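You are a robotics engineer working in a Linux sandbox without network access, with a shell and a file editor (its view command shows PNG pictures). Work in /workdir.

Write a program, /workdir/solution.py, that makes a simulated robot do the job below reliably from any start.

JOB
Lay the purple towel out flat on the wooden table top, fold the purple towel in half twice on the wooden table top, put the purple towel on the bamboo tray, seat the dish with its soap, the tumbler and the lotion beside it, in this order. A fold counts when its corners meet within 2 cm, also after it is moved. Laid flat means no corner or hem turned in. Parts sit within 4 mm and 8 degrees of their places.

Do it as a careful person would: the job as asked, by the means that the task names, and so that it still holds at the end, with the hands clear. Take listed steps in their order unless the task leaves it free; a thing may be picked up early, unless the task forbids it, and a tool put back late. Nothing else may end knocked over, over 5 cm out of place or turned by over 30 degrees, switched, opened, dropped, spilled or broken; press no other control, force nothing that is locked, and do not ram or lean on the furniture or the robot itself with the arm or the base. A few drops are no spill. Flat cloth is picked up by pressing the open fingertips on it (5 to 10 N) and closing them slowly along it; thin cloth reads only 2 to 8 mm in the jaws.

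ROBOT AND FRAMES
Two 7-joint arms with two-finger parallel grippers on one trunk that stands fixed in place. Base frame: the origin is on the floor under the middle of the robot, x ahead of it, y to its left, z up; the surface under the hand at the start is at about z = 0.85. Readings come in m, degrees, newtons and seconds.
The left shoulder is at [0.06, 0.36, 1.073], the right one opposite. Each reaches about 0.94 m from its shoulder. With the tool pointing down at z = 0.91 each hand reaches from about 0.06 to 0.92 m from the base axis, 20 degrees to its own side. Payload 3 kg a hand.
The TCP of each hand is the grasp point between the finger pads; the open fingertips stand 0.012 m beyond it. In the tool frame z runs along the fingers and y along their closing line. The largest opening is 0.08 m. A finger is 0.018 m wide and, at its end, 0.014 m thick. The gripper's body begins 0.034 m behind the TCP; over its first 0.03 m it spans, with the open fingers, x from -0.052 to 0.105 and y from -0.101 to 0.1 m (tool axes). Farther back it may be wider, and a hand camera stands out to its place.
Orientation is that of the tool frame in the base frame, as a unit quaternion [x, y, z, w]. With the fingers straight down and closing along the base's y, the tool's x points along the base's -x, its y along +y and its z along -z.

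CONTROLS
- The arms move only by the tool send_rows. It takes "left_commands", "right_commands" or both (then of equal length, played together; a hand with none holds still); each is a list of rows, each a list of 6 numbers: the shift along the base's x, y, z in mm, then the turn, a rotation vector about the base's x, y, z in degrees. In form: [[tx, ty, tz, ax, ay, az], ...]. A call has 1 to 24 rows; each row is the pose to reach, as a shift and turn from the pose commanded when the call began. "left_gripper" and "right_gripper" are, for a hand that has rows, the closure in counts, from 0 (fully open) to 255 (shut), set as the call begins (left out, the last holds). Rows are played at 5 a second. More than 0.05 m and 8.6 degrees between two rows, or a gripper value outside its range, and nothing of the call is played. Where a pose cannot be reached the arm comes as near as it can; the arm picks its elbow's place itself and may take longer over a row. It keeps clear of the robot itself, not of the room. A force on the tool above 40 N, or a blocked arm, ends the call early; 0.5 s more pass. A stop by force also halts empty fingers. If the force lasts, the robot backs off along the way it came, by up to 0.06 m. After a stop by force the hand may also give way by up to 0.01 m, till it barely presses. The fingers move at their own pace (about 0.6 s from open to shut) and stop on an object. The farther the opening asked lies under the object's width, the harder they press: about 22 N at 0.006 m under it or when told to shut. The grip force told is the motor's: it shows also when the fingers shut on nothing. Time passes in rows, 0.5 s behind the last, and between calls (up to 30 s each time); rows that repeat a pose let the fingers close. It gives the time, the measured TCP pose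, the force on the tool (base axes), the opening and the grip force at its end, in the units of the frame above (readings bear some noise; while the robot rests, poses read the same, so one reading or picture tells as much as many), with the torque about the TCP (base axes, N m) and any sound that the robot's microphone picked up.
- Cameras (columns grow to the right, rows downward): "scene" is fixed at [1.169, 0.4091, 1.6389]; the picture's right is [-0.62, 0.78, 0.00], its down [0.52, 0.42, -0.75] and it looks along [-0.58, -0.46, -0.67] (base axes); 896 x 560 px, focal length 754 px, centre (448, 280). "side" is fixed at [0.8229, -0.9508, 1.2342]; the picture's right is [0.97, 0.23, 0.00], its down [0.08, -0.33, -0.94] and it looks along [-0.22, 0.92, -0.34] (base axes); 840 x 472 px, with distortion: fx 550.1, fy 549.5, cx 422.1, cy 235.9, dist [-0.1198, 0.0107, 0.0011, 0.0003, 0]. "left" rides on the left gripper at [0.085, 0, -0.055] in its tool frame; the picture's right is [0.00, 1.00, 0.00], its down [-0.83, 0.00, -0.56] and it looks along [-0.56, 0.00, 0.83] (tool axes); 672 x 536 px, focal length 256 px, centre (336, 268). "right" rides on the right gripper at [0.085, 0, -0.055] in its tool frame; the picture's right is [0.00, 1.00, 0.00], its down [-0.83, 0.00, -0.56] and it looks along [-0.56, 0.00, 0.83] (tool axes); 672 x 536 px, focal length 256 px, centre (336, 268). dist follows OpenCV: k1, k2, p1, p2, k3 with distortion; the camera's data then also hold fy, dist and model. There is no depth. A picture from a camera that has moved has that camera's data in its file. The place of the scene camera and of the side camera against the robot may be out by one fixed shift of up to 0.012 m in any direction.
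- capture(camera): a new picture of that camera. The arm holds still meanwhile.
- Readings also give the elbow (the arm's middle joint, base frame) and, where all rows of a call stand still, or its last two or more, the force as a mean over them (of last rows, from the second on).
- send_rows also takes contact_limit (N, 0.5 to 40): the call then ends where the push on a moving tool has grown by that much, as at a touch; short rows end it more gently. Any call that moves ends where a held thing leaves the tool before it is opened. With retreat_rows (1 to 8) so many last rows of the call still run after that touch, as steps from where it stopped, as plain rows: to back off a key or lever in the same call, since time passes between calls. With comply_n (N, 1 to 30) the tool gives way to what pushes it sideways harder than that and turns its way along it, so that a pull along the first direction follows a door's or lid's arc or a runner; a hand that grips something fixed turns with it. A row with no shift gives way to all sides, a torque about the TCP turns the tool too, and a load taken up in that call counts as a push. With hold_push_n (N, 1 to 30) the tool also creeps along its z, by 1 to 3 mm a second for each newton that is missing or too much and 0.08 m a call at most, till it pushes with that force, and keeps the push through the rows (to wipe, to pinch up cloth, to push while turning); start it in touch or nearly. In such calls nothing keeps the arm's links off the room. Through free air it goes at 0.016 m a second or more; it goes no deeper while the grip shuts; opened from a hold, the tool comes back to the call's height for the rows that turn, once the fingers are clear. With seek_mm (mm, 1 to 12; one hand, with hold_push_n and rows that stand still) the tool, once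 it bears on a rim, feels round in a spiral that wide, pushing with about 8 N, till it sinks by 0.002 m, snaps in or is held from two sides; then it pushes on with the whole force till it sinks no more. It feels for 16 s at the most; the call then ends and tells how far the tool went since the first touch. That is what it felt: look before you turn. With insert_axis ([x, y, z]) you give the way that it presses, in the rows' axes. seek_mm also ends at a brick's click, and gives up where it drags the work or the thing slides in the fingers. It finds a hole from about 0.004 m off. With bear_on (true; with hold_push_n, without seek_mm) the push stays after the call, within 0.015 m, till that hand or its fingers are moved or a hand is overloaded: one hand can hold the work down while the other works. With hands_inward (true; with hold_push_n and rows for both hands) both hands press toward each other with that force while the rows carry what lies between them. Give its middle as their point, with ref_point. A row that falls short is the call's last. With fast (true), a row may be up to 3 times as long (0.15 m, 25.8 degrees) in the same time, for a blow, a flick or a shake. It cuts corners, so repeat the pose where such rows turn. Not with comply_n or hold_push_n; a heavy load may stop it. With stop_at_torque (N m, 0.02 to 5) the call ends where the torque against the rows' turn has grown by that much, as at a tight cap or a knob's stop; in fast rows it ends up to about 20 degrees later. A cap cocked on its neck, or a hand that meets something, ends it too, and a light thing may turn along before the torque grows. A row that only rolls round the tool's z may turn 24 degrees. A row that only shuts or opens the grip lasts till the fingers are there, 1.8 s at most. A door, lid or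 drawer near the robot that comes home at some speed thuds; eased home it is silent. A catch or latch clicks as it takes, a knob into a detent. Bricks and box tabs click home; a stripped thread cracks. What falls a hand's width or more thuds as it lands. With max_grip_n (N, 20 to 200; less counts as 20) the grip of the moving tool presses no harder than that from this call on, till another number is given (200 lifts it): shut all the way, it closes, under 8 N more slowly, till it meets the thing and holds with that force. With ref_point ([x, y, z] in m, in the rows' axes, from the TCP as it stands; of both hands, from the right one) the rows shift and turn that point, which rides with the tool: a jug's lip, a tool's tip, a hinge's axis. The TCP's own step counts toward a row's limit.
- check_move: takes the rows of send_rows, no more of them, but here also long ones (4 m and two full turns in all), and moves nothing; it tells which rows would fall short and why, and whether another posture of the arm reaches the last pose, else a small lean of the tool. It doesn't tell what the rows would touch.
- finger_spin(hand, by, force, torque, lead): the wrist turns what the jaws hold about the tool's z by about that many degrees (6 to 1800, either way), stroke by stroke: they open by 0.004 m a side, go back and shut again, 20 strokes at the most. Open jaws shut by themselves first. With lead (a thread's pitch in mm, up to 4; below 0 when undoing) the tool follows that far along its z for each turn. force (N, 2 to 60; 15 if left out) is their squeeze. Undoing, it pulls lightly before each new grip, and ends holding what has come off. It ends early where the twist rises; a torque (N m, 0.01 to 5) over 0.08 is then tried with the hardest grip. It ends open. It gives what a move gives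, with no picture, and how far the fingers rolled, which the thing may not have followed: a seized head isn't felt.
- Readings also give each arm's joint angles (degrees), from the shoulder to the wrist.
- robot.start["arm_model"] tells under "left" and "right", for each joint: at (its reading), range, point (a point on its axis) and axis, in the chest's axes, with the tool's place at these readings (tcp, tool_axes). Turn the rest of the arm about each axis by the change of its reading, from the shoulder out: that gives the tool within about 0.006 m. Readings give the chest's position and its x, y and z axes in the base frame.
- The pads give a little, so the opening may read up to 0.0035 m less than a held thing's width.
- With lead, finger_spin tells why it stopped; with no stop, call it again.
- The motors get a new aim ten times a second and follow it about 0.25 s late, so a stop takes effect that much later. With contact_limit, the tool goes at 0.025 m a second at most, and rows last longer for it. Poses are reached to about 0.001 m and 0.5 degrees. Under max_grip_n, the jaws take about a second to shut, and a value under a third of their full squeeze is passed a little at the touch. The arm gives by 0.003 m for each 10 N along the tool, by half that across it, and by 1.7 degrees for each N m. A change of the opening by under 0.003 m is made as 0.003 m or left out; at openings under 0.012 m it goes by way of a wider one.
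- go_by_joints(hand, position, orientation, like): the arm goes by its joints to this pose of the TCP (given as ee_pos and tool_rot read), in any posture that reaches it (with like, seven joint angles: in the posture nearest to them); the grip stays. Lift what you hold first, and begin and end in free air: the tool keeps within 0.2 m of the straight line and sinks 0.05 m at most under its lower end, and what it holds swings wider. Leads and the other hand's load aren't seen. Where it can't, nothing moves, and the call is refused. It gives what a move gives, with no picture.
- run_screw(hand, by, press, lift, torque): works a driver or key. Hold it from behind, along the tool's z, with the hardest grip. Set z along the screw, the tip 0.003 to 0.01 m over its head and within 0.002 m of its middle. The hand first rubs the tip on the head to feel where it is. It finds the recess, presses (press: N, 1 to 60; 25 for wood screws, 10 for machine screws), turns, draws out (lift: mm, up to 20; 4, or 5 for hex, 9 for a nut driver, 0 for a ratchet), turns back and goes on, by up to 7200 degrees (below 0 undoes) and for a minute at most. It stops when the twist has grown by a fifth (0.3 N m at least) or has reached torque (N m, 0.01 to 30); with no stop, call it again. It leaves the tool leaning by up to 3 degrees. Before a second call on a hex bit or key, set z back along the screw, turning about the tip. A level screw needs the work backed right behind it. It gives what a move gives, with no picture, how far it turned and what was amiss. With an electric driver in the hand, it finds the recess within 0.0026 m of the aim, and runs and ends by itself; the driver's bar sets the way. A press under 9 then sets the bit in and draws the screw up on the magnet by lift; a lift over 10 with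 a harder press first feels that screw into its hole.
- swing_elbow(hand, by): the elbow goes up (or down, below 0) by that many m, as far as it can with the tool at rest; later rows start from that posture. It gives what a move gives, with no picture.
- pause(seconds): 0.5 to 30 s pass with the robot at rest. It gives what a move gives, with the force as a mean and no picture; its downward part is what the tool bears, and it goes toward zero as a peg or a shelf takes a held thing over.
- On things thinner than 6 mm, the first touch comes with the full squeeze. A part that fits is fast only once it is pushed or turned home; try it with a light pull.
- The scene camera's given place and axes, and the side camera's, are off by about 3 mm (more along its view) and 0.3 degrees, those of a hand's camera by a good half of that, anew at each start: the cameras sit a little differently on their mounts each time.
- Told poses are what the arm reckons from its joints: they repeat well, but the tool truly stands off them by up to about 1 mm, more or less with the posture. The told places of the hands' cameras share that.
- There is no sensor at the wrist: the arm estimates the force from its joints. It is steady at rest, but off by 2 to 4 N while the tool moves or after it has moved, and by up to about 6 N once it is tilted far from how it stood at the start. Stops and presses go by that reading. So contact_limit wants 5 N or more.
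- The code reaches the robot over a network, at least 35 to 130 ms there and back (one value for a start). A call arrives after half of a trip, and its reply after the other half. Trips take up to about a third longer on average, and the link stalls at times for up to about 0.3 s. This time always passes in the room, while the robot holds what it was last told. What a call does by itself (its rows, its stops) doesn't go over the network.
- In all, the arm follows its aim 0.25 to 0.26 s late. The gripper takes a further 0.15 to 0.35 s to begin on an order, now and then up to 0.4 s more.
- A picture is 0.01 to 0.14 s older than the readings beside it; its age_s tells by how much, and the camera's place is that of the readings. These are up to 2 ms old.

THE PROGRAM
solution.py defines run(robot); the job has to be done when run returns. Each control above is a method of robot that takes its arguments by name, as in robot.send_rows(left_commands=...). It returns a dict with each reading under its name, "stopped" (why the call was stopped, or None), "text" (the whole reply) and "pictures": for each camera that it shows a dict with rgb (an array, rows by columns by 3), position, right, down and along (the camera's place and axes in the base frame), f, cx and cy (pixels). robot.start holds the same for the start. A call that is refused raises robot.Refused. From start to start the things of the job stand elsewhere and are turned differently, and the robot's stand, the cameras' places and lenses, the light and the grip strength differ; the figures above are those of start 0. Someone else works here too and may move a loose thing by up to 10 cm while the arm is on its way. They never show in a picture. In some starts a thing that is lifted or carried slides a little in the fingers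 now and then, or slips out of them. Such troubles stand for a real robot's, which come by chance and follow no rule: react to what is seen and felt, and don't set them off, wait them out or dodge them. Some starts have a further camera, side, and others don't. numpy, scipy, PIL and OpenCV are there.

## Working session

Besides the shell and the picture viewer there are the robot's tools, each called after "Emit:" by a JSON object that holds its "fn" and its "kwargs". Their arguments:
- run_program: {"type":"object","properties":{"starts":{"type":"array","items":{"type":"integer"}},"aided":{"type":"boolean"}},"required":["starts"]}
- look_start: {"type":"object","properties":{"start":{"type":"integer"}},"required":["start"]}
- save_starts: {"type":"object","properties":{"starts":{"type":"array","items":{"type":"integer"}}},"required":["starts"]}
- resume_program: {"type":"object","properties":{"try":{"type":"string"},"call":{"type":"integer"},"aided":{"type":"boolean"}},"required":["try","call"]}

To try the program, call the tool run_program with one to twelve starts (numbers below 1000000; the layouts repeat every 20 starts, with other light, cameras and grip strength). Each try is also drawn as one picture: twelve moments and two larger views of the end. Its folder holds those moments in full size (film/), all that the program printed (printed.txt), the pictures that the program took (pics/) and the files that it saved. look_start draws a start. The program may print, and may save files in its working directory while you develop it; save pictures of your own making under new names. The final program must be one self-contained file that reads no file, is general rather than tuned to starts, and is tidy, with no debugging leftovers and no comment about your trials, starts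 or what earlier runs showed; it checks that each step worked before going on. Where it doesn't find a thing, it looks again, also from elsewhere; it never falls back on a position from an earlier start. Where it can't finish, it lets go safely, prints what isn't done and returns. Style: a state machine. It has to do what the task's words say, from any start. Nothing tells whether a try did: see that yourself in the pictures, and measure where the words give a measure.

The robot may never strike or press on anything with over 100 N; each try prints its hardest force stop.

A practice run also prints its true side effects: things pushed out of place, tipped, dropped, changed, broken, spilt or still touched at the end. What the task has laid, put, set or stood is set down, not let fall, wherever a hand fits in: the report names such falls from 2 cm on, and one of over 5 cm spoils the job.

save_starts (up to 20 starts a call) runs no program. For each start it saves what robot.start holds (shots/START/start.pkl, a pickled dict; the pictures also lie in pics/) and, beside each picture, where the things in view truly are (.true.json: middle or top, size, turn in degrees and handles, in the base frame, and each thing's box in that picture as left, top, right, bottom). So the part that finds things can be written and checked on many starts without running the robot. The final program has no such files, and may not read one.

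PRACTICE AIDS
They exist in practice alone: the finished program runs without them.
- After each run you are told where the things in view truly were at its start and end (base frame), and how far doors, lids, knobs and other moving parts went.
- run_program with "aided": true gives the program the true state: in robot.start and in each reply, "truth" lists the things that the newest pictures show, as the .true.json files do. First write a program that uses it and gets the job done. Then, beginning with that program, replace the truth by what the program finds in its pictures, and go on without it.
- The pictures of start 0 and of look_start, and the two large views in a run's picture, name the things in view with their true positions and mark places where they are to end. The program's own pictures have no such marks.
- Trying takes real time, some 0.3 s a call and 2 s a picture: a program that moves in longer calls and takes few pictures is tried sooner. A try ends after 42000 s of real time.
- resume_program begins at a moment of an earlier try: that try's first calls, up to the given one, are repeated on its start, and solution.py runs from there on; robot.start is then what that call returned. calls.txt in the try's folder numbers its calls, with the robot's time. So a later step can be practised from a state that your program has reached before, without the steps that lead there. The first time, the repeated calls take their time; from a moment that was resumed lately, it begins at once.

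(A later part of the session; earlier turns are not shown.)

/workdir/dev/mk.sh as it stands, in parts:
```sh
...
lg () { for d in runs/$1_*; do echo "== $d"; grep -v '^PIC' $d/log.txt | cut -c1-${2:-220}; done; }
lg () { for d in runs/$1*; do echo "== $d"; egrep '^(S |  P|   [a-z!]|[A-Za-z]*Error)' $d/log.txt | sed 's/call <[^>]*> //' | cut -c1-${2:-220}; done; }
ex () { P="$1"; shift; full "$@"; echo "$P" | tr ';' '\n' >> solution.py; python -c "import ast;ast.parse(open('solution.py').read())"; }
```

Emit:
{"fn": "run_program", "kwargs": {"starts": [0,2,5,8,17], "aided": true}}

```text
start 0: the program ran to its end; ended at 226 s after 174 calls; force stops 0; side effects: none; picture: runs/048_start0/film.png
truly, at the start (base frame, m): purple towel middle [0.654, 0.28, 0.862], its own corners [[0.699, 0.144, 0.853], [0.707, 0.143, 0.871], [0.661, 0.422, 0.877], [0.587, 0.414, 0.853]], 31% lying open; wooden table top top [0.935, -0.3, 0.85], turned -90.0 degrees; bamboo tray top [0.815, -0.317, 0.856], turned -90.0 degrees; ribbed soap dish middle [0.608, -0.259, 0.864], turned 1.0 degrees; guest soap middle [0.611, -0.363, 0.867], turned -54.0 degrees; teal tumbler middle [0.613, -0.445, 0.894], turned -89.0 degrees; guest lotion bottle middle [0.591, -0.506, 0.894], turned -99.0 degrees; guest goods tray middle [0.611, -0.371, 0.854], turned -89.0 degrees; bamboo guest tray middle [0.815, -0.37, 0.863], turned -90.0 degrees; orange tablet middle [0.859, 0.335, 0.857], turned 90.0 degrees; pink tablet middle [0.88, 0.314, 0.857], turned 90.0 degrees
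truly, at the end (base frame, m): purple towel middle [0.654, 0.28, 0.862], its own corners [[0.699, 0.144, 0.853], [0.707, 0.143, 0.871], [0.661, 0.422, 0.877], [0.587, 0.414, 0.853]], 31% lying open; wooden table top top [0.935, -0.3, 0.85], turned -90.0 degrees; bamboo tray top [0.821, -0.316, 0.856], turned -91.0 degrees; ribbed soap dish middle [0.678, -0.001, 0.864], turned -12.0 degrees; guest soap middle [0.68, -0.066, 0.867], turned -102.0 degrees; teal tumbler middle [0.646, -0.189, 0.894], turned -146.0 degrees; guest lotion bottle middle [0.643, -0.104, 0.871], turned -139.0 degrees; guest goods tray middle [0.656, -0.119, 0.854], turned -102.0 degrees; bamboo guest tray middle [0.82, -0.369, 0.863], turned -91.0 degrees; new brush head middle [1.012, -0.05, 0.892], turned 90.0 degrees; toothbrush button middle [1.035, 0.0, 0.95], slid to -0.0 (shut 0.0, open 0.003); worn brush head middle [1.048, 0.0, 1.043], turned -90.0 degrees; electric toothbrush middle [1.05, 0.0, 0.925], turned -90.0 degrees
truly, parts that move: nail lamp start button slides from 0 (shut) to 3 (open) mm: -0 at the start, -0 to -0 on the way, -0 at the end; tweezers leg turns from 6 (shut) to 0 (open) degrees: -0 at the start, -0 to -0 on the way, -0 at the end; battery tester button slides from 0 (shut) to 3 (open) mm: -0 at the start, -0 to -0 on the way, -0 at the end; toothbrush button slides from 0 (shut) to 3 (open) mm: -0 at the start, -0 to -0 on the way, -0 at the end

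start 2: the program ran to its end; ended at 246 s after 172 calls; force stops 0; side effects: none; picture: runs/048_start2/film.png
truly, at the start (base frame, m): purple towel middle [0.507, 0.228, 0.862], its own corners [[0.495, 0.086, 0.853], [0.501, 0.082, 0.871], [0.569, 0.357, 0.877], [0.498, 0.378, 0.853]], 31% lying open; wooden table top top [0.785, -0.3, 0.85], turned -90.0 degrees; bamboo tray top [0.665, -0.316, 0.856], turned -90.0 degrees; ribbed soap dish middle [0.46, -0.247, 0.864], turned 1.0 degrees; guest soap middle [0.462, -0.351, 0.867], turned -54.0 degrees; teal tumbler middle [0.447, -0.441, 0.894], turned 179.0 degrees; guest lotion bottle middle [0.465, -0.499, 0.894], turned -89.0 degrees; guest goods tray middle [0.462, -0.359, 0.854], turned -89.0 degrees; worn brush head middle [0.898, 0.0, 1.043], turned -90.0 degrees; bamboo guest tray middle [0.665, -0.37, 0.863], turned -90.0 degrees; toothbrush button middle [0.885, 0.0, 0.95], slid to -0.0 (shut 0.0, open 0.003); foundation brush middle [0.81, 0.157, 0.857], turned 87.0 degrees; electric toothbrush middle [0.9, 0.0, 0.925], turned -90.0 degrees; powder brush middle [0.85, 0.157, 0.86], turned 94.0 degrees; new brush head middle [0.862, -0.05, 0.892], turned 90.0 degrees; pink tablet middle [0.73, 0.314, 0.857], turned 90.0 degrees
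truly, at the end (base frame, m): purple towel middle [0.507, 0.228, 0.862], its own corners [[0.495, 0.086, 0.853], [0.501, 0.082, 0.871], [0.569, 0.357, 0.877], [0.498, 0.378, 0.853]], 31% lying open; wooden table top top [0.785, -0.3, 0.85], turned -90.0 degrees; bamboo tray top [0.665, -0.316, 0.856], turned -90.0 degrees; ribbed soap dish middle [0.46, -0.247, 0.864], turned 1.0 degrees; guest soap middle [0.594, -0.479, 0.868], turned -89.0 degrees; teal tumbler middle [0.685, -0.478, 0.895], turned 179.0 degrees; guest lotion bottle middle [0.754, -0.478, 0.895], turned 153.0 degrees; bamboo guest tray middle [0.665, -0.37, 0.863], turned -90.0 degrees; guest goods tray middle [0.462, -0.359, 0.854], turned -89.0 degrees; nail lamp start button middle [0.967, -0.551, 0.958], slid to -0.0 (shut 0.0, open 0.003); orange tablet middle [0.709, 0.335, 0.857], turned 90.0 degrees; pink tablet middle [0.73, 0.314, 0.857], turned 90.0 degrees; white tablet middle [0.73, 0.356, 0.857], turned 90.0 degrees; tablet dish middle [0.73, 0.335, 0.857], turned 90.0 degrees; water jug middle [0.717, 0.5, 0.915], turned -180.0 degrees; yellow tablet middle [0.751, 0.335, 0.857], turned 90.0 degrees
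truly, parts that move: toothbrush button slides from 0 (shut) to 3 (open) mm: -0 at the start, -0 to -0 on the way, -0 at the end; nail lamp start button slides from 0 (shut) to 3 (open) mm: -0 at the start, -0 to -0 on the way, -0 at the end; tweezers leg turns from 6 (shut) to 0 (open) degrees: -0 at the start, -0 to -0 on the way, -0 at the end; battery tester button slides from 0 (shut) to 3 (open) mm: -0 at the start, -0 to -0 on the way, -0 at the end

start 5: the program ran to its end; ended at 249 s after 201 calls; force stops 0; side effects: none; picture: runs/048_start5/film.png
truly, at the start (base frame, m): purple towel middle [0.672, 0.428, 0.862], its own corners [[0.669, 0.285, 0.853], [0.676, 0.282, 0.871], [0.726, 0.561, 0.878], [0.654, 0.577, 0.853]], 31% lying open; wooden table top top [0.885, -0.1, 0.85], turned -90.0 degrees; bamboo tray top [0.765, -0.116, 0.856], turned -90.0 degrees; ribbed soap dish middle [0.546, -0.081, 0.864], turned 4.0 degrees; guest soap middle [0.554, -0.185, 0.867], turned -51.0 degrees; teal tumbler middle [0.561, -0.267, 0.894], turned -86.0 degrees; guest lotion bottle middle [0.566, -0.332, 0.894], turned -86.0 degrees; guest goods tray middle [0.555, -0.193, 0.854], turned -86.0 degrees; bamboo guest tray middle [0.765, -0.17, 0.863], turned -90.0 degrees; foundation brush middle [0.91, 0.357, 0.857], turned 87.0 degrees; orange tablet middle [0.809, 0.535, 0.857], turned 90.0 degrees; worn brush head middle [0.998, 0.2, 1.043], turned -90.0 degrees; pink tablet middle [0.83, 0.514, 0.857], turned 90.0 degrees
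truly, at the end (base frame, m): purple towel middle [0.672, 0.428, 0.862], its own corners [[0.669, 0.285, 0.853], [0.676, 0.282, 0.871], [0.726, 0.561, 0.878], [0.654, 0.577, 0.853]], 31% lying open; wooden table top top [0.885, -0.1, 0.85], turned -90.0 degrees; bamboo tray top [0.765, -0.116, 0.856], turned -90.0 degrees; ribbed soap dish middle [0.523, -0.083, 0.864], turned 5.0 degrees; guest soap middle [0.552, -0.185, 0.867], turned -50.0 degrees; teal tumbler middle [0.543, -0.404, 0.876], turned 171.0 degrees; guest lotion bottle middle [0.565, -0.332, 0.894], turned -85.0 degrees; guest goods tray middle [0.552, -0.193, 0.854], turned -85.0 degrees; bamboo guest tray middle [0.765, -0.17, 0.863], turned -90.0 degrees
truly, parts that move: nail lamp start button slides from 0 (shut) to 3 (open) mm: -0 at the start, -0 to -0 on the way, -0 at the end; tweezers leg turns from 6 (shut) to 0 (open) degrees: -0 at the start, -0 to -0 on the way, -0 at the end; battery tester button slides from 0 (shut) to 3 (open) mm: -0 at the start, -0 to -0 on the way, -0 at the end

start 8: the program ran to its end; ended at 22 s after 18 calls; force stops 0; side effects: guest tumbler is still touched; picture: runs/048_start8/film.png
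truly, at the start (base frame, m): purple towel middle [0.601, 0.437, 0.862], its own corners [[0.604, 0.294, 0.853], [0.611, 0.291, 0.871], [0.65, 0.571, 0.878], [0.577, 0.585, 0.853]], 31% lying open; wooden table top top [0.835, -0.15, 0.85], turned -90.0 degrees; bamboo tray top [0.715, -0.167, 0.856], turned -90.0 degrees; ribbed soap dish middle [0.515, -0.108, 0.864], turned 0.0 degrees; guest soap middle [0.515, -0.212, 0.867], turned -55.0 degrees; teal tumbler middle [0.515, -0.294, 0.894], turned -90.0 degrees; guest lotion bottle middle [0.543, -0.358, 0.894], turned 152.0 degrees; guest goods tray middle [0.515, -0.22, 0.854], turned -90.0 degrees; bamboo guest tray middle [0.715, -0.22, 0.863], turned -90.0 degrees; foundation brush middle [0.86, 0.307, 0.857], turned 87.0 degrees; worn brush head middle [0.948, 0.15, 1.043], turned -90.0 degrees; pink tablet middle [0.78, 0.464, 0.857], turned 90.0 degrees; orange tablet middle [0.759, 0.485, 0.857], turned 90.0 degrees; toothbrush button middle [0.935, 0.15, 0.95], slid to -0.0 (shut 0.0, open 0.003); tablet dish middle [0.78, 0.485, 0.857], turned 90.0 degrees; powder brush middle [0.9, 0.307, 0.86], turned 94.0 degrees
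truly, at the end (base frame, m): purple towel middle [0.601, 0.437, 0.862], its own corners [[0.604, 0.294, 0.853], [0.611, 0.291, 0.871], [0.65, 0.571, 0.878], [0.577, 0.585, 0.853]], 31% lying open; wooden table top top [0.835, -0.15, 0.85], turned -90.0 degrees; bamboo tray top [0.715, -0.167, 0.856], turned -90.0 degrees; ribbed soap dish middle [0.515, -0.108, 0.864], turned 0.0 degrees; guest soap middle [0.515, -0.212, 0.867], turned -55.0 degrees; teal tumbler middle [0.515, -0.294, 0.894], turned -90.0 degrees; guest lotion bottle middle [0.543, -0.358, 0.894], turned 152.0 degrees; guest goods tray middle [0.515, -0.22, 0.854], turned -90.0 degrees; bamboo guest tray middle [0.715, -0.22, 0.863], turned -90.0 degrees; tweezers leg middle [0.777, -0.614, 0.858], turned to -0.0 degrees (shut 6.0, open 0.0); tweezers middle [0.783, -0.615, 0.858], turned -88.0 degrees; pocket comb middle [0.816, -0.635, 0.856], turned -92.0 degrees; steel tool tray middle [0.82, -0.655, 0.858], turned -90.0 degrees; orange tablet middle [0.759, 0.485, 0.857], turned 90.0 degrees; jade face roller middle [0.855, -0.652, 0.863], turned -89.0 degrees; pink tablet middle [0.78, 0.464, 0.857], turned 90.0 degrees
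truly, parts that move: toothbrush button slides from 0 (shut) to 3 (open) mm: -0 at the start, -0 to -0 on the way, -0 at the end; nail lamp start button slides from 0 (shut) to 3 (open) mm: -0 at the start, -0 to -0 on the way, -0 at the end; tweezers leg turns from 6 (shut) to 0 (open) degrees: -0 at the start, -0 to -0 on the way, -0 at the end; battery tester button slides from 0 (shut) to 3 (open) mm: -0 at the start, -0 to -0 on the way, -0 at the end

start 17: the program ran to its end; ended at 28 s after 20 calls; force stops 0; side effects: guest tumbler is still touched; picture: runs/048_start17/film.png
truly, at the start (base frame, m): purple towel middle [0.706, 0.242, 0.862], its own corners [[0.727, 0.101, 0.853], [0.734, 0.098, 0.871], [0.737, 0.382, 0.878], [0.663, 0.386, 0.853]], 31% lying open; wooden table top top [0.935, -0.25, 0.85], turned -90.0 degrees; bamboo tray top [0.815, -0.266, 0.856], turned -90.0 degrees; ribbed soap dish middle [0.62, -0.235, 0.864], turned -2.0 degrees; guest soap middle [0.617, -0.339, 0.867], turned -57.0 degrees; teal tumbler middle [0.614, -0.421, 0.894], turned -92.0 degrees; guest lotion bottle middle [0.611, -0.487, 0.894], turned -92.0 degrees; guest goods tray middle [0.616, -0.347, 0.854], turned -92.0 degrees; bamboo guest tray middle [0.815, -0.32, 0.863], turned -90.0 degrees; orange tablet middle [0.859, 0.385, 0.857], turned 90.0 degrees; pink tablet middle [0.88, 0.364, 0.857], turned 90.0 degrees
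truly, at the end (base frame, m): purple towel middle [0.706, 0.242, 0.862], its own corners [[0.727, 0.101, 0.853], [0.734, 0.098, 0.871], [0.737, 0.382, 0.878], [0.663, 0.386, 0.853]], 31% lying open; wooden table top top [0.935, -0.25, 0.85], turned -90.0 degrees; bamboo tray top [0.815, -0.266, 0.856], turned -90.0 degrees; ribbed soap dish middle [0.62, -0.235, 0.864], turned -2.0 degrees; guest soap middle [0.617, -0.339, 0.867], turned -57.0 degrees; teal tumbler middle [0.625, -0.081, 0.911], turned -142.0 degrees; guest lotion bottle middle [0.611, -0.487, 0.894], turned -92.0 degrees; guest goods tray middle [0.616, -0.347, 0.854], turned -92.0 degrees; bamboo guest tray middle [0.815, -0.32, 0.863], turned -90.0 degrees; new brush head middle [1.012, 0.0, 0.892], turned 90.0 degrees; toothbrush button middle [1.035, 0.05, 0.95], slid to -0.0 (shut 0.0, open 0.003); electric toothbrush middle [1.05, 0.05, 0.925], turned -90.0 degrees; foundation brush middle [0.96, 0.207, 0.857], turned 87.0 degrees; worn brush head middle [1.048, 0.05, 1.043], turned -90.0 degrees
truly, parts that move: nail lamp start button slides from 0 (shut) to 3 (open) mm: -0 at the start, -0 to -0 on the way, -0 at the end; tweezers leg turns from 6 (shut) to 0 (open) degrees: -0 at the start, -0 to -0 on the way, -0 at the end; battery tester button slides from 0 (shut) to 3 (open) mm: -0 at the start, -0 to -0 on the way, -0 at the end; toothbrush button slides from 0 (shut) to 3 (open) mm: -0 at the start, -0 to -0 on the way, -0 at the end
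```

```bash
cd /workdir && for s in 0 2 5 8 17; do echo "== $s"; grep -v '^PIC' runs/048_start$s/log.txt | sed 's/ J \[[^]]*\]/ J/' | cut -c1-250; done
```

```text
== 0
start 0
S survey ok t0-11 c0 [176, 144, 3] rel [[8, -1, 18], [-38, 278, 24], [-112, 270, 0]] d01 20 d32 78 max 297 xy 296 top 34 open 0.31 sides [94, 283, 104, 292] J [-11, 29, 9, 85, -5, 66, -90]
S find_item ok t11-16 dish [-207.0, 111.0, 14.0] y1 | soap [-204.0, 7.0, 17.0] y-54 | tumbler [-202.0, -75.0, 44.0] y-89 | lotion [-224.0, -136.0, 44.0] y-99 J [-5, 8, -2, 108, 0, 63, -7]
   grasp lotion h 0.049 p 20 0>0 gap 0.015
   take 29.2 F 22.2
S take_item ok t16-24 dish [-207.0, 111.0, 14.0] y1 | soap [-204.0, 7.0, 17.0] y-54 | tumbler [-202.0, -75.0, 44.0] y-89 | lotion [-224.0, -136.0, 44.0] y-99 J [-13, 11, -1, 139, 25, 12, -37]
S find_item ok t30-45 dish [-207.0, 111.0, 14.0] y1 | soap [-204.0, 7.0, 17.0] y-54 | tumbler [-203.0, -74.0, 44.0] y-90 | lotion [-229.0, -237.0, 15.0] y-90 J [-19, 9, -8, 122, 2, 50, -27]
   grasp toppled lotion h 0.018 p 0 -0>-50 gap 0.015
   take 28.8 F 21.7
   !! t59 stopped in row 6 (right hand): the force on the tool changed by as much as was asked; the  []
   lower [1.0, 0.4, 4.2] False
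S stand_up ok t45-62 dish [-207.0, 111.0, 14.0] y1 | soap [-204.0, 7.0, 17.0] y-54 | tumbler [-203.0, -74.0, 44.0] y-90 | lotion [-229.0, -237.0, 15.0] y-90 J [32, 20, -8, 108, -9, 50, 80]
S find_item ok t62-80 dish [-142.0, 368.0, 14.0] y-12 | soap [-140.0, 303.0, 17.0] y-102 | tumbler [-174.0, 180.0, 44.0] y-145 | lotion [-177.0, 265.0, 21.0] y-139 J [9, 23, 13, 102, -6, 56, -106]
   !! t86 stopped in row 1 (right hand): the force on the tool changed by as much as was asked; the  []
   take 45.0 F 0.1
S stand_up FAIL t80-86 dish [-142.0, 368.0, 14.0] y-12 | soap [-140.0, 303.0, 17.0] y-102 | tumbler [-174.0, 180.0, 44.0] y-145 | lotion [-177.0, 265.0, 21.0] y-139 J [2, 32, 18, 100, 10, 57, -118]
  P stand_up: the hand met something over the toppled lotion
S find_item ok t89-112 dish [-142.0, 368.0, 14.0] y-12 | soap [-140.0, 303.0, 17.0] y-102 | tumbler [-174.0, 180.0, 44.0] y-146 | lotion [-177.0, 265.0, 21.0] y-139 J [1, 24, 22, 101, -11, 57, -104]
   !! t117 stopped in row 1 (right hand): the force on the tool changed by as much as was asked; the  []
   take 45.0 F 0.1
S stand_up FAIL t112-117 dish [-142.0, 368.0, 14.0] y-12 | soap [-140.0, 303.0, 17.0] y-102 | tumbler [-174.0, 180.0, 44.0] y-146 | lotion [-177.0, 265.0, 21.0] y-139 J [-5, 34, 26, 100, 5, 57, -115]
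  P stand_up: the hand met something over the toppled lotion
S find_item ok t120-139 dish [-142.0, 368.0, 14.0] y-12 | soap [-140.0, 303.0, 17.0] y-102 | tumbler [-174.0, 180.0, 44.0] y-146 | lotion [-177.0, 265.0, 21.0] y-139 J [-4, 25, 28, 101, -14, 57, -105]
   !! t144 stopped in row 1 (right hand): the force on the tool changed by as much as was asked; the  []
   take 45.0 F 0.1
S stand_up FAIL t139-144 dish [-142.0, 368.0, 14.0] y-12 | soap [-140.0, 303.0, 17.0] y-102 | tumbler [-174.0, 180.0, 44.0] y-146 | lotion [-177.0, 265.0, 21.0] y-139 J [-10, 36, 33, 100, 0, 56, -112]
  P stand_up: the hand met something over the toppled lotion
S find_item ok t147-168 dish [-142.0, 368.0, 14.0] y-12 | soap [-140.0, 303.0, 17.0] y-102 | tumbler [-174.0, 180.0, 44.0] y-146 | lotion [-177.0, 265.0, 21.0] y-139 J [-11, 26, 35, 102, -18, 58, -100]
   !! t174 stopped in row 1 (right hand): the force on the tool changed by as much as was asked; the  []
   take 45.0 F 0.0
S stand_up FAIL t168-174 dish [-142.0, 368.0, 14.0] y-12 | soap [-140.0, 303.0, 17.0] y-102 | tumbler [-174.0, 180.0, 44.0] y-146 | lotion [-177.0, 265.0, 21.0] y-139 J [-16, 38, 40, 100, -6, 57, -108]
  P stand_up: the hand met something over the toppled lotion
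S find_item ok t176-197 dish [-142.0, 368.0, 14.0] y-12 | soap [-140.0, 303.0, 17.0] y-102 | tumbler [-174.0, 180.0, 44.0] y-146 | lotion [-177.0, 265.0, 21.0] y-139 J [-18, 30, 44, 101, -24, 59, -96]
   !! t203 stopped in row 1 (right hand): the force on the tool changed by as much as was asked; the  []
   take 45.0 F 0.1
S stand_up FAIL t197-203 dish [-142.0, 368.0, 14.0] y-12 | soap [-140.0, 303.0, 17.0] y-102 | tumbler [-174.0, 180.0, 44.0] y-146 | lotion [-177.0, 265.0, 21.0] y-139 J [-21, 42, 47, 99, -12, 58, -104]
  P stand_up: the hand met something over the toppled lotion
S find_item ok t205-224 dish [-142.0, 368.0, 14.0] y-12 | soap [-140.0, 303.0, 17.0] y-102 | tumbler [-174.0, 180.0, 44.0] y-146 | lotion [-177.0, 265.0, 21.0] y-139 J [-23, 33, 51, 100, -29, 61, -92]
  P Not done: seat the lotion
== 2
start 2
S survey ok t0-11 c0 [121, 86, 3] rel [[6, -4, 18], [74, 271, 24], [3, 292, 0]] d01 19 d32 78 max 297 xy 296 top 34 open 0.31 sides [98, 286, 107, 293] J [4, 3, -8, 123, 1, 54, -94]
S find_item ok t11-15 dish [-205.0, 123.0, 14.0] y1 | soap [-203.0, 19.0, 17.0] y-54 | tumbler [-218.0, -71.0, 44.0] y179 | lotion [-200.0, -129.0, 44.0] y-89 J [-4, -17, -5, 137, -2, 60, -8]
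   grasp lotion h 0.049 p 0 60>60 gap 0.015
   take 29.6 F 21.1
S take_item ok t15-25 dish [-205.0, 123.0, 14.0] y1 | soap [-203.0, 19.0, 17.0] y-54 | tumbler [-218.0, -71.0, 44.0] y179 | lotion [-200.0, -129.0, 44.0] y-89 J [0, -3, -20, 151, -2, 32, -78]
S find_item ok t33-53 dish [-205.0, 123.0, 14.0] y1 | soap [-203.0, 19.0, 17.0] y-54 | tumbler [-218.0, -71.0, 44.0] y179 | lotion [-30.0, -12.0, 21.0] y-1 J [-1, 11, -4, 119, 1, 51, -92]
   grasp toppled lotion h 0.018 p -10 -91>-50 gap 0.015
   take 28.9 F 20.4
   !! t77 stopped in row 5 (right hand): the force on the tool changed by as much as was asked; the  []
   lower [0.3, 0.4, 0.7] True
S stand_up ok t53-80 dish [-205.0, 123.0, 14.0] y1 | soap [-203.0, 19.0, 17.0] y-54 | tumbler [-218.0, -71.0, 44.0] y179 | lotion [-30.0, -12.0, 21.0] y-1 J [21, 0, 9, 135, -14, 44, -90]
S find_item ok t80-101 dish [-205.0, 123.0, 14.0] y1 | soap [-203.0, 19.0, 17.0] y-54 | tumbler [-218.0, -71.0, 44.0] y179 | lotion [-165.0, 260.0, 15.0] y-139 J [12, 1, 13, 132, 0, 47, -104]
   take 29.3 F 21.1
   !! t114 stopped in row 5 (right hand): the force on the tool changed by as much as was asked; the  []
   lower [0.0, -0.5, 0.7] True
S stand_up ok t101-119 dish [-205.0, 123.0, 14.0] y1 | soap [-203.0, 19.0, 17.0] y-54 | tumbler [-218.0, -71.0, 44.0] y179 | lotion [-165.0, 260.0, 15.0] y-139 J [24, -4, 10, 133, 1, 51, -96]
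S find_item ok t119-131 dish [-205.0, 123.0, 14.0] y1 | soap [-203.0, 19.0, 17.0] y-54 | tumbler [-218.0, -71.0, 44.0] y179 | lotion [-160.0, 248.0, 39.0] y153 J [2, -24, 14, 134, 6, 70, 12]
   grasp lotion h 0.049 p 0 60>60 gap 0.015
   take 30.0 F 21.3
S take_item ok t131-142 dish [-205.0, 123.0, 14.0] y1 | soap [-203.0, 19.0, 17.0] y-54 | tumbler [-218.0, -71.0, 44.0] y179 | lotion [-160.0, 248.0, 39.0] y153 J [12, 9, 16, 136, -4, 35, -29]
   held lotion met 0.86 off [0.6, -0.4, -0.7] tilt 0.4
   !! t151 stopped in row 6 (right hand): the force on the tool changed by as much as was asked; the  []
   lower [-0.1, 0.1, 0.2] True
S put_item ok t142-154 dish [-205.0, 123.0, 14.0] y1 | soap [-203.0, 19.0, 17.0] y-54 | tumbler [-218.0, -71.0, 44.0] y179 | lotion [88.0, -109.0, 67.0] y153 J [-11, 33, 2, 86, -1, 61, -69]
S check_seat ok t154-156 dish [-205.0, 123.0, 14.0] y1 | soap [-203.0, 19.0, 17.0] y-54 | tumbler [-218.0, -71.0, 44.0] y179 | lotion [89.0, -108.0, 45.0] y153 J [-8, 35, 2, 80, -2, 64, -66]
S review ok t156-160 dish [-205.0, 123.0, 14.0] y1 | soap [-203.0, 19.0, 17.0] y-54 | tumbler [-218.0, -71.0, 44.0] y179 | lotion [89.0, -108.0, 45.0] y153 J [0, 6, -4, 114, 1, 60, -5]
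S find_item ok t160-163 dish [-205.0, 123.0, 14.0] y1 | soap [-203.0, 19.0, 17.0] y-54 | tumbler [-218.0, -71.0, 44.0] y179 | lotion [89.0, -108.0, 45.0] y153 J [-3, -17, -6, 137, -2, 60, -7]
   grasp soap h 0.025 p 0 36>0 gap 0.015
   take 43.7 F 20.6
S take_item ok t163-171 dish [-205.0, 123.0, 14.0] y1 | soap [-203.0, 19.0, 17.0] y-54 | tumbler [-218.0, -71.0, 44.0] y179 | lotion [89.0, -108.0, 45.0] y153 J [6, -3, -5, 156, -1, 27, -34]
   held soap met 0.76 off [-0.1, -0.5, 0.1] tilt 0.1
   lower [0.2, 0.4, -3.3] True
S put_item ok t171-181 dish [-205.0, 123.0, 14.0] y1 | soap [-67.0, -108.0, 44.0] y-90 | tumbler [-218.0, -71.0, 44.0] y179 | lotion [89.0, -108.0, 45.0] y153 J [-2, 7, -10, 125, 2, 48, -14]
S check_seat FAIL t181-184 dish [-205.0, 123.0, 14.0] y1 | soap [-69.0, -108.0, 18.0] y-90 | tumbler [-218.0, -71.0, 44.0] y179 | lotion [89.0, -108.0, 45.0] y153 J [-2, 13, -10, 116, 3, 52, -13]
  P check_seat: the soap is not in its place
S find_item ok t186-188 dish [-205.0, 123.0, 14.0] y1 | soap [-69.0, -108.0, 18.0] y-90 | tumbler [-218.0, -71.0, 44.0] y179 | lotion [89.0, -108.0, 45.0] y153 J [-1, -17, -8, 137, -2, 59, -8]
   grasp soap h 0.025 p 0 -0>-0 gap 0.015
   take 43.7 F 20.7
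S take_item ok t188-196 dish [-205.0, 123.0, 14.0] y1 | soap [-69.0, -108.0, 18.0] y-90 | tumbler [-218.0, -71.0, 44.0] y179 | lotion [89.0, -108.0, 45.0] y153 J [-3, 18, -9, 127, 5, 36, -15]
   held soap met 0.45 off [-0.0, 1.2, -4.1] tilt 0.6
   lower [-0.1, -0.3, -4.4] True
S put_item ok t196-204 dish [-205.0, 123.0, 14.0] y1 | soap [-72.0, -108.0, 45.0] y-90 | tumbler [-218.0, -71.0, 44.0] y179 | lotion [89.0, -108.0, 45.0] y153 J [-3, 7, -10, 125, 2, 48, -14]
S check_seat ok t204-207 dish [-205.0, 123.0, 14.0] y1 | soap [-71.0, -109.0, 18.0] y-89 | tumbler [-218.0, -71.0, 44.0] y179 | lotion [89.0, -108.0, 45.0] y153 J [-2, 12, -10, 116, 3, 52, -13]
S find_item ok t207-210 dish [-205.0, 123.0, 14.0] y1 | soap [-71.0, -109.0, 18.0] y-89 | tumbler [-218.0, -71.0, 44.0] y179 | lotion [89.0, -108.0, 45.0] y153 J [-1, -17, -8, 137, -3, 60, -7]
   grasp tumbler h 0.064 p 0 30>30 gap 0.015
   take 55.4 F 21.1
S take_item ok t210-218 dish [-205.0, 123.0, 14.0] y1 | soap [-71.0, -109.0, 18.0] y-89 | tumbler [-218.0, -71.0, 44.0] y179 | lotion [89.0, -108.0, 45.0] y153 J [2, -11, -14, 156, -5, 34, -38]
   held tumbler met 0.63 off [0.4, -0.3, -1.1] tilt 0.0
   !! t225 stopped in row 4 (right hand): the force on the tool changed by as much as was asked; the  []
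   lower [-0.4, -0.1, 0.3] True
S put_item ok t218-228 dish [-205.0, 123.0, 14.0] y1 | soap [-71.0, -109.0, 18.0] y-89 | tumbler [20.0, -108.0, 60.0] y179 | lotion [89.0, -108.0, 45.0] y153 J [3, 21, -14, 105, 6, 54, -45]
S check_seat ok t228-231 dish [-205.0, 123.0, 14.0] y1 | soap [-71.0, -109.0, 18.0] y-89 | tumbler [20.0, -108.0, 45.0] y179 | lotion [89.0, -108.0, 45.0] y153 J [3, 26, -14, 96, 6, 59, -42]
S find_item ok t231-235 dish [-205.0, 123.0, 14.0] y1 | soap [-71.0, -109.0, 18.0] y-89 | tumbler [20.0, -108.0, 45.0] y179 | lotion [89.0, -108.0, 45.0] y153 J [6, -17, -14, 137, -4, 60, -5]
S check_seat ok t235-239 dish [-205.0, 123.0, 14.0] y1 | soap [-71.0, -109.0, 18.0] y-89 | tumbler [20.0, -108.0, 45.0] y179 | lotion [89.0, -108.0, 45.0] y153 J [0, 41, -13, 71, 9, 69, -13]
S review ok t239-243 dish [-205.0, 123.0, 14.0] y1 | soap [-71.0, -109.0, 18.0] y-89 | tumbler [20.0, -108.0, 45.0] y179 | lotion [89.0, -108.0, 45.0] y153 J [9, 7, -13, 114, 2, 60, -5]
  P Done.
== 5
start 5
S survey ok t0-12 c0 [195, 285, 3] rel [[7, -3, 18], [57, 276, 25], [-15, 292, 0]] d01 20 d32 78 max 296 xy 296 top 34 open 0.31 sides [107, 284, 103, 286] J [4, 23, 11, 95, -5, 62, -73]
S find_item ok t12-16 dish [-219.0, 89.0, 14.0] y4 | soap [-211.0, -15.0, 17.0] y-51 | tumbler [-204.0, -97.0, 44.0] y-86 | lotion [-199.0, -162.0, 44.0] y-86 J [9, 2, 4, 116, 0, 62, 14]
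   grasp tumbler h 0.064 p 0 60>60 gap 0.015
   take 55.2 F 22.2
S take_item ok t16-24 dish [-219.0, 89.0, 14.0] y4 | soap [-211.0, -15.0, 17.0] y-51 | tumbler [-204.0, -97.0, 44.0] y-86 | lotion [-199.0, -162.0, 44.0] y-86 J [7, 6, 3, 135, -1, 38, -48]
S find_item ok t32-36 dish [-219.0, 89.0, 14.0] y4 | soap [-211.0, -15.0, 17.0] y-51 | tumbler [-222.0, -234.0, 26.0] y170 | lotion [-199.0, -162.0, 44.0] y-86 J [6, 2, 7, 116, 0, 62, 13]
   grasp tumbler h 0.064 p 0 60>60 gap 0.015
   take 75.9 F 0.1
S take_item FAIL t36-40 dish [-219.0, 89.0, 14.0] y4 | soap [-211.0, -15.0, 17.0] y-51 | tumbler [-222.0, -234.0, 26.0] y170 | lotion [-199.0, -162.0, 44.0] y-86 J [13, 7, 15, 126, -3, 46, -30]
  P take_item: the tumbler is no longer there
S find_item ok t43-61 dish [-219.0, 89.0, 14.0] y4 | soap [-211.0, -15.0, 17.0] y-51 | tumbler [-222.0, -234.0, 26.0] y170 | lotion [-199.0, -162.0, 44.0] y-86 J [5, 7, 23, 125, -4, 49, -61]
   grasp toppled tumbler h 0.036 p 0 93>130 gap 0.015
   take 68.4 F 0.0
S stand_up FAIL t61-70 dish [-219.0, 89.0, 14.0] y4 | soap [-211.0, -15.0, 17.0] y-51 | tumbler [-222.0, -234.0, 26.0] y170 | lotion [-199.0, -162.0, 44.0] y-86 J [8, 19, 22, 125, -12, 38, -57]
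  P stand_up: the jaws did not close on the toppled tumbler
S find_item ok t73-92 dish [-219.0, 89.0, 14.0] y4 | soap [-211.0, -15.0, 17.0] y-51 | tumbler [-222.0, -234.0, 26.0] y170 | lotion [-199.0, -162.0, 44.0] y-86 J [0, 7, 29, 125, -5, 49, -60]
   grasp toppled tumbler h 0.036 p 0 -86>-50 gap 0.015
   take 72.9 F 0.1
S stand_up FAIL t92-99 dish [-219.0, 89.0, 14.0] y4 | soap [-211.0, -15.0, 17.0] y-51 | tumbler [-222.0, -234.0, 26.0] y170 | lotion [-199.0, -162.0, 44.0] y-86 J [13, 11, 15, 126, -4, 44, 117]
  P stand_up: the toppled tumbler is no longer there
S find_item ok t101-110 dish [-219.0, 89.0, 14.0] y4 | soap [-211.0, -15.0, 17.0] y-51 | tumbler [-222.0, -234.0, 26.0] y170 | lotion [-199.0, -162.0, 44.0] y-86 J [14, 8, 20, 100, -3, 72, 35]
   grasp tumbler h 0.064 p 0 60>60 gap 0.015
   take 75.9 F 0.0
S take_item FAIL t110-114 dish [-219.0, 89.0, 14.0] y4 | soap [-211.0, -15.0, 17.0] y-51 | tumbler [-222.0, -234.0, 26.0] y170 | lotion [-199.0, -162.0, 44.0] y-86 J [6, 12, 27, 122, -7, 48, -23]
  P take_item: the tumbler is no longer there
S find_item ok t116-132 dish [-219.0, 89.0, 14.0] y4 | soap [-211.0, -15.0, 17.0] y-51 | tumbler [-222.0, -234.0, 26.0] y170 | lotion [-199.0, -162.0, 44.0] y-86 J [-3, 7, 32, 125, -5, 49, -60]
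   grasp toppled tumbler h 0.036 p 0 -86>-50 gap 0.015
   take 72.9 F 0.0
S stand_up FAIL t132-139 dish [-219.0, 89.0, 14.0] y4 | soap [-211.0, -15.0, 17.0] y-51 | tumbler [-222.0, -234.0, 26.0] y170 | lotion [-199.0, -162.0, 44.0] y-86 J [13, 12, 17, 125, -5, 44, 119]
  P stand_up: the toppled tumbler is no longer there
S find_item ok t141-158 dish [-219.0, 89.0, 14.0] y4 | soap [-211.0, -15.0, 17.0] y-51 | tumbler [-222.0, -234.0, 26.0] y170 | lotion [-199.0, -162.0, 44.0] y-86 J [2, 7, 26, 125, -4, 49, -60]
   grasp toppled tumbler h 0.036 p 0 -87>-50 gap 0.015
   take 72.9 F 0.0
S stand_up FAIL t158-164 dish [-219.0, 89.0, 14.0] y4 | soap [-211.0, -15.0, 17.0] y-51 | tumbler [-222.0, -234.0, 26.0] y170 | lotion [-199.0, -162.0, 44.0] y-86 J [16, 12, 13, 125, -4, 44, 119]
  P stand_up: the toppled tumbler is no longer there
S find_item ok t167-186 dish [-219.0, 89.0, 14.0] y4 | soap [-211.0, -15.0, 17.0] y-51 | tumbler [-222.0, -234.0, 26.0] y170 | lotion [-199.0, -162.0, 44.0] y-86 J [5, 7, 23, 125, -3, 49, -61]
   grasp toppled tumbler h 0.036 p 0 -86>-50 gap 0.015
   take 68.1 F 0.0
S stand_up FAIL t186-199 dish [-219.0, 89.0, 14.0] y4 | soap [-211.0, -15.0, 17.0] y-51 | tumbler [-222.0, -234.0, 26.0] y170 | lotion [-199.0, -162.0, 44.0] y-86 J [20, 18, 10, 125, -5, 37, 119]
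  P stand_up: the jaws did not close on the toppled tumbler
S find_item ok t201-220 dish [-242.0, 87.0, 14.0] y5 | soap [-213.0, -15.0, 17.0] y-50 | tumbler [-222.0, -234.0, 26.0] y171 | lotion [-200.0, -162.0, 44.0] y-85 J [6, 1, 18, 132, 0, 47, -75]
   grasp toppled tumbler h 0.036 p -10 95>130 gap 0.015
   take 72.9 F 0.1
S stand_up FAIL t220-223 dish [-242.0, 87.0, 14.0] y5 | soap [-213.0, -15.0, 17.0] y-50 | tumbler [-222.0, -234.0, 26.0] y171 | lotion [-200.0, -162.0, 44.0] y-85 J [11, 10, 20, 127, -17, 49, -52]
  P stand_up: the toppled tumbler is no longer there
S find_item ok t226-247 dish [-242.0, 87.0, 14.0] y5 | soap [-213.0, -15.0, 17.0] y-50 | tumbler [-222.0, -234.0, 26.0] y171 | lotion [-200.0, -162.0, 44.0] y-85 J [3, 4, 27, 129, -2, 48, -62]
  P Not done: seat the tumbler, seat the lotion
== 8
start 8
S survey ok t0-11 c0 [179, 294, 3] rel [[7, -3, 18], [46, 277, 25], [-27, 291, 0]] d01 20 d32 78 max 297 xy 296 top 34 open 0.31 sides [107, 287, 105, 288] J [4, 13, 7, 109, -2, 58, -78]
S find_item ok t11-15 dish [-200.0, 112.0, 14.0] y0 | soap [-200.0, 8.0, 17.0] y-55 | tumbler [-200.0, -74.0, 44.0] y-90 | lotion [-172.0, -138.0, 44.0] y152 J [5, -8, 4, 128, 0, 60, 9]
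   grasp lotion h 0.049 p 0 30>30 gap 0.015
   !! t22 stopped in row 3 (right hand): the force on the tool changed by as much as was asked; the  []
   take 44.9 F 0.0
S take_item FAIL t15-22 dish [-200.0, 112.0, 14.0] y0 | soap [-200.0, 8.0, 17.0] y-55 | tumbler [-200.0, -74.0, 44.0] y-90 | lotion [-172.0, -138.0, 44.0] y152 J [2, 3, -2, 140, 0, 37, -30]
Traceback (most recent call last):
  File "solution.py", line 1842, in run
    job.survey(); topple(job, *T[s])
                  ~~~~~~^^^^^^^^^^^^
  File "solution.py", line 1832, in topple
    job.find_item(); job.take_item(); p = a.pose[RIGHT]
                     ~~~~~~~~~~~~~^^
  File "solution.py", line 1790, in g
    r = f(self); ok = True
  File "solution.py", line 1662, in take_item
    self.take(plan_grasp(item, self.places[item], self.seat_of(item), blocks, self.failed_grasps))
    ~~~~~~~~~^^^^^^^^^^^^^^^^^^^^^^^^^^^^^^^^^^^^^^^^^^^^^^^^^^^^^^^^^^^^^^^^^^^^^^^^^^^^^^^^^^^^^
  File "solution.py", line 1805, in h
    try: return g(self, *a, **k)
                ~^^^^^^^^^^^^^^^
  File "solution.py", line 1539, in take
    raise StepFailed(f"the hand met something over the {item.name}")
<run_path>.StepFailed: the hand met something over the lotion

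== 17
start 17
S survey ok t0-10 c0 [204, 101, 3] rel [[7, -3, 18], [10, 281, 25], [-64, 285, 0]] d01 20 d32 78 max 297 xy 297 top 34 open 0.31 sides [105, 283, 105, 277] J [-4, 29, 6, 85, -3, 66, -88]
S find_item ok t10-15 dish [-195.0, 85.0, 14.0] y-2 | soap [-198.0, -19.0, 17.0] y-57 | tumbler [-201.0, -101.0, 44.0] y-92 | lotion [-204.0, -167.0, 44.0] y-92 J [2, 8, -5, 109, 1, 64, -3]
   grasp tumbler h 0.064 p 0 60>60 gap 0.015
   take 55.2 F 34.9
S take_item ok t15-23 dish [-195.0, 85.0, 14.0] y-2 | soap [-198.0, -19.0, 17.0] y-57 | tumbler [-201.0, -101.0, 44.0] y-92 | lotion [-204.0, -167.0, 44.0] y-92 J [-4, 14, -2, 125, 1, 41, -67]
   !! t28  ['right hand out of reach, approached as far as the arm can: row 18 (row 18: the arm is stretched; short by 0.009 m and 5.0 degrees)']
Traceback (most recent call last):
  File "solution.py", line 1842, in run
    job.survey(); topple(job, *T[s])
                  ~~~~~~^^^^^^^^^^^^
  File "solution.py", line 1834, in topple
    a.move({RIGHT: p.moved(up=.09)}, {RIGHT: q.moved(up=.04)}, {RIGHT: replace(q, lean=-50 * heading(yaw), height=p.height)})
    ~~~~~~^^^^^^^^^^^^^^^^^^^^^^^^^^^^^^^^^^^^^^^^^^^^^^^^^^^^^^^^^^^^^^^^^^^^^^^^^^^^^^^^^^^^^^^^^^^^^^^^^^^^^^^^^^^^^^^^^^^
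  File "solution.py", line 191, in move
    raise StepFailed(self.reply["stopped"] or "a pose was out of reach")
<run_path>.StepFailed: a pose was out of reach
```

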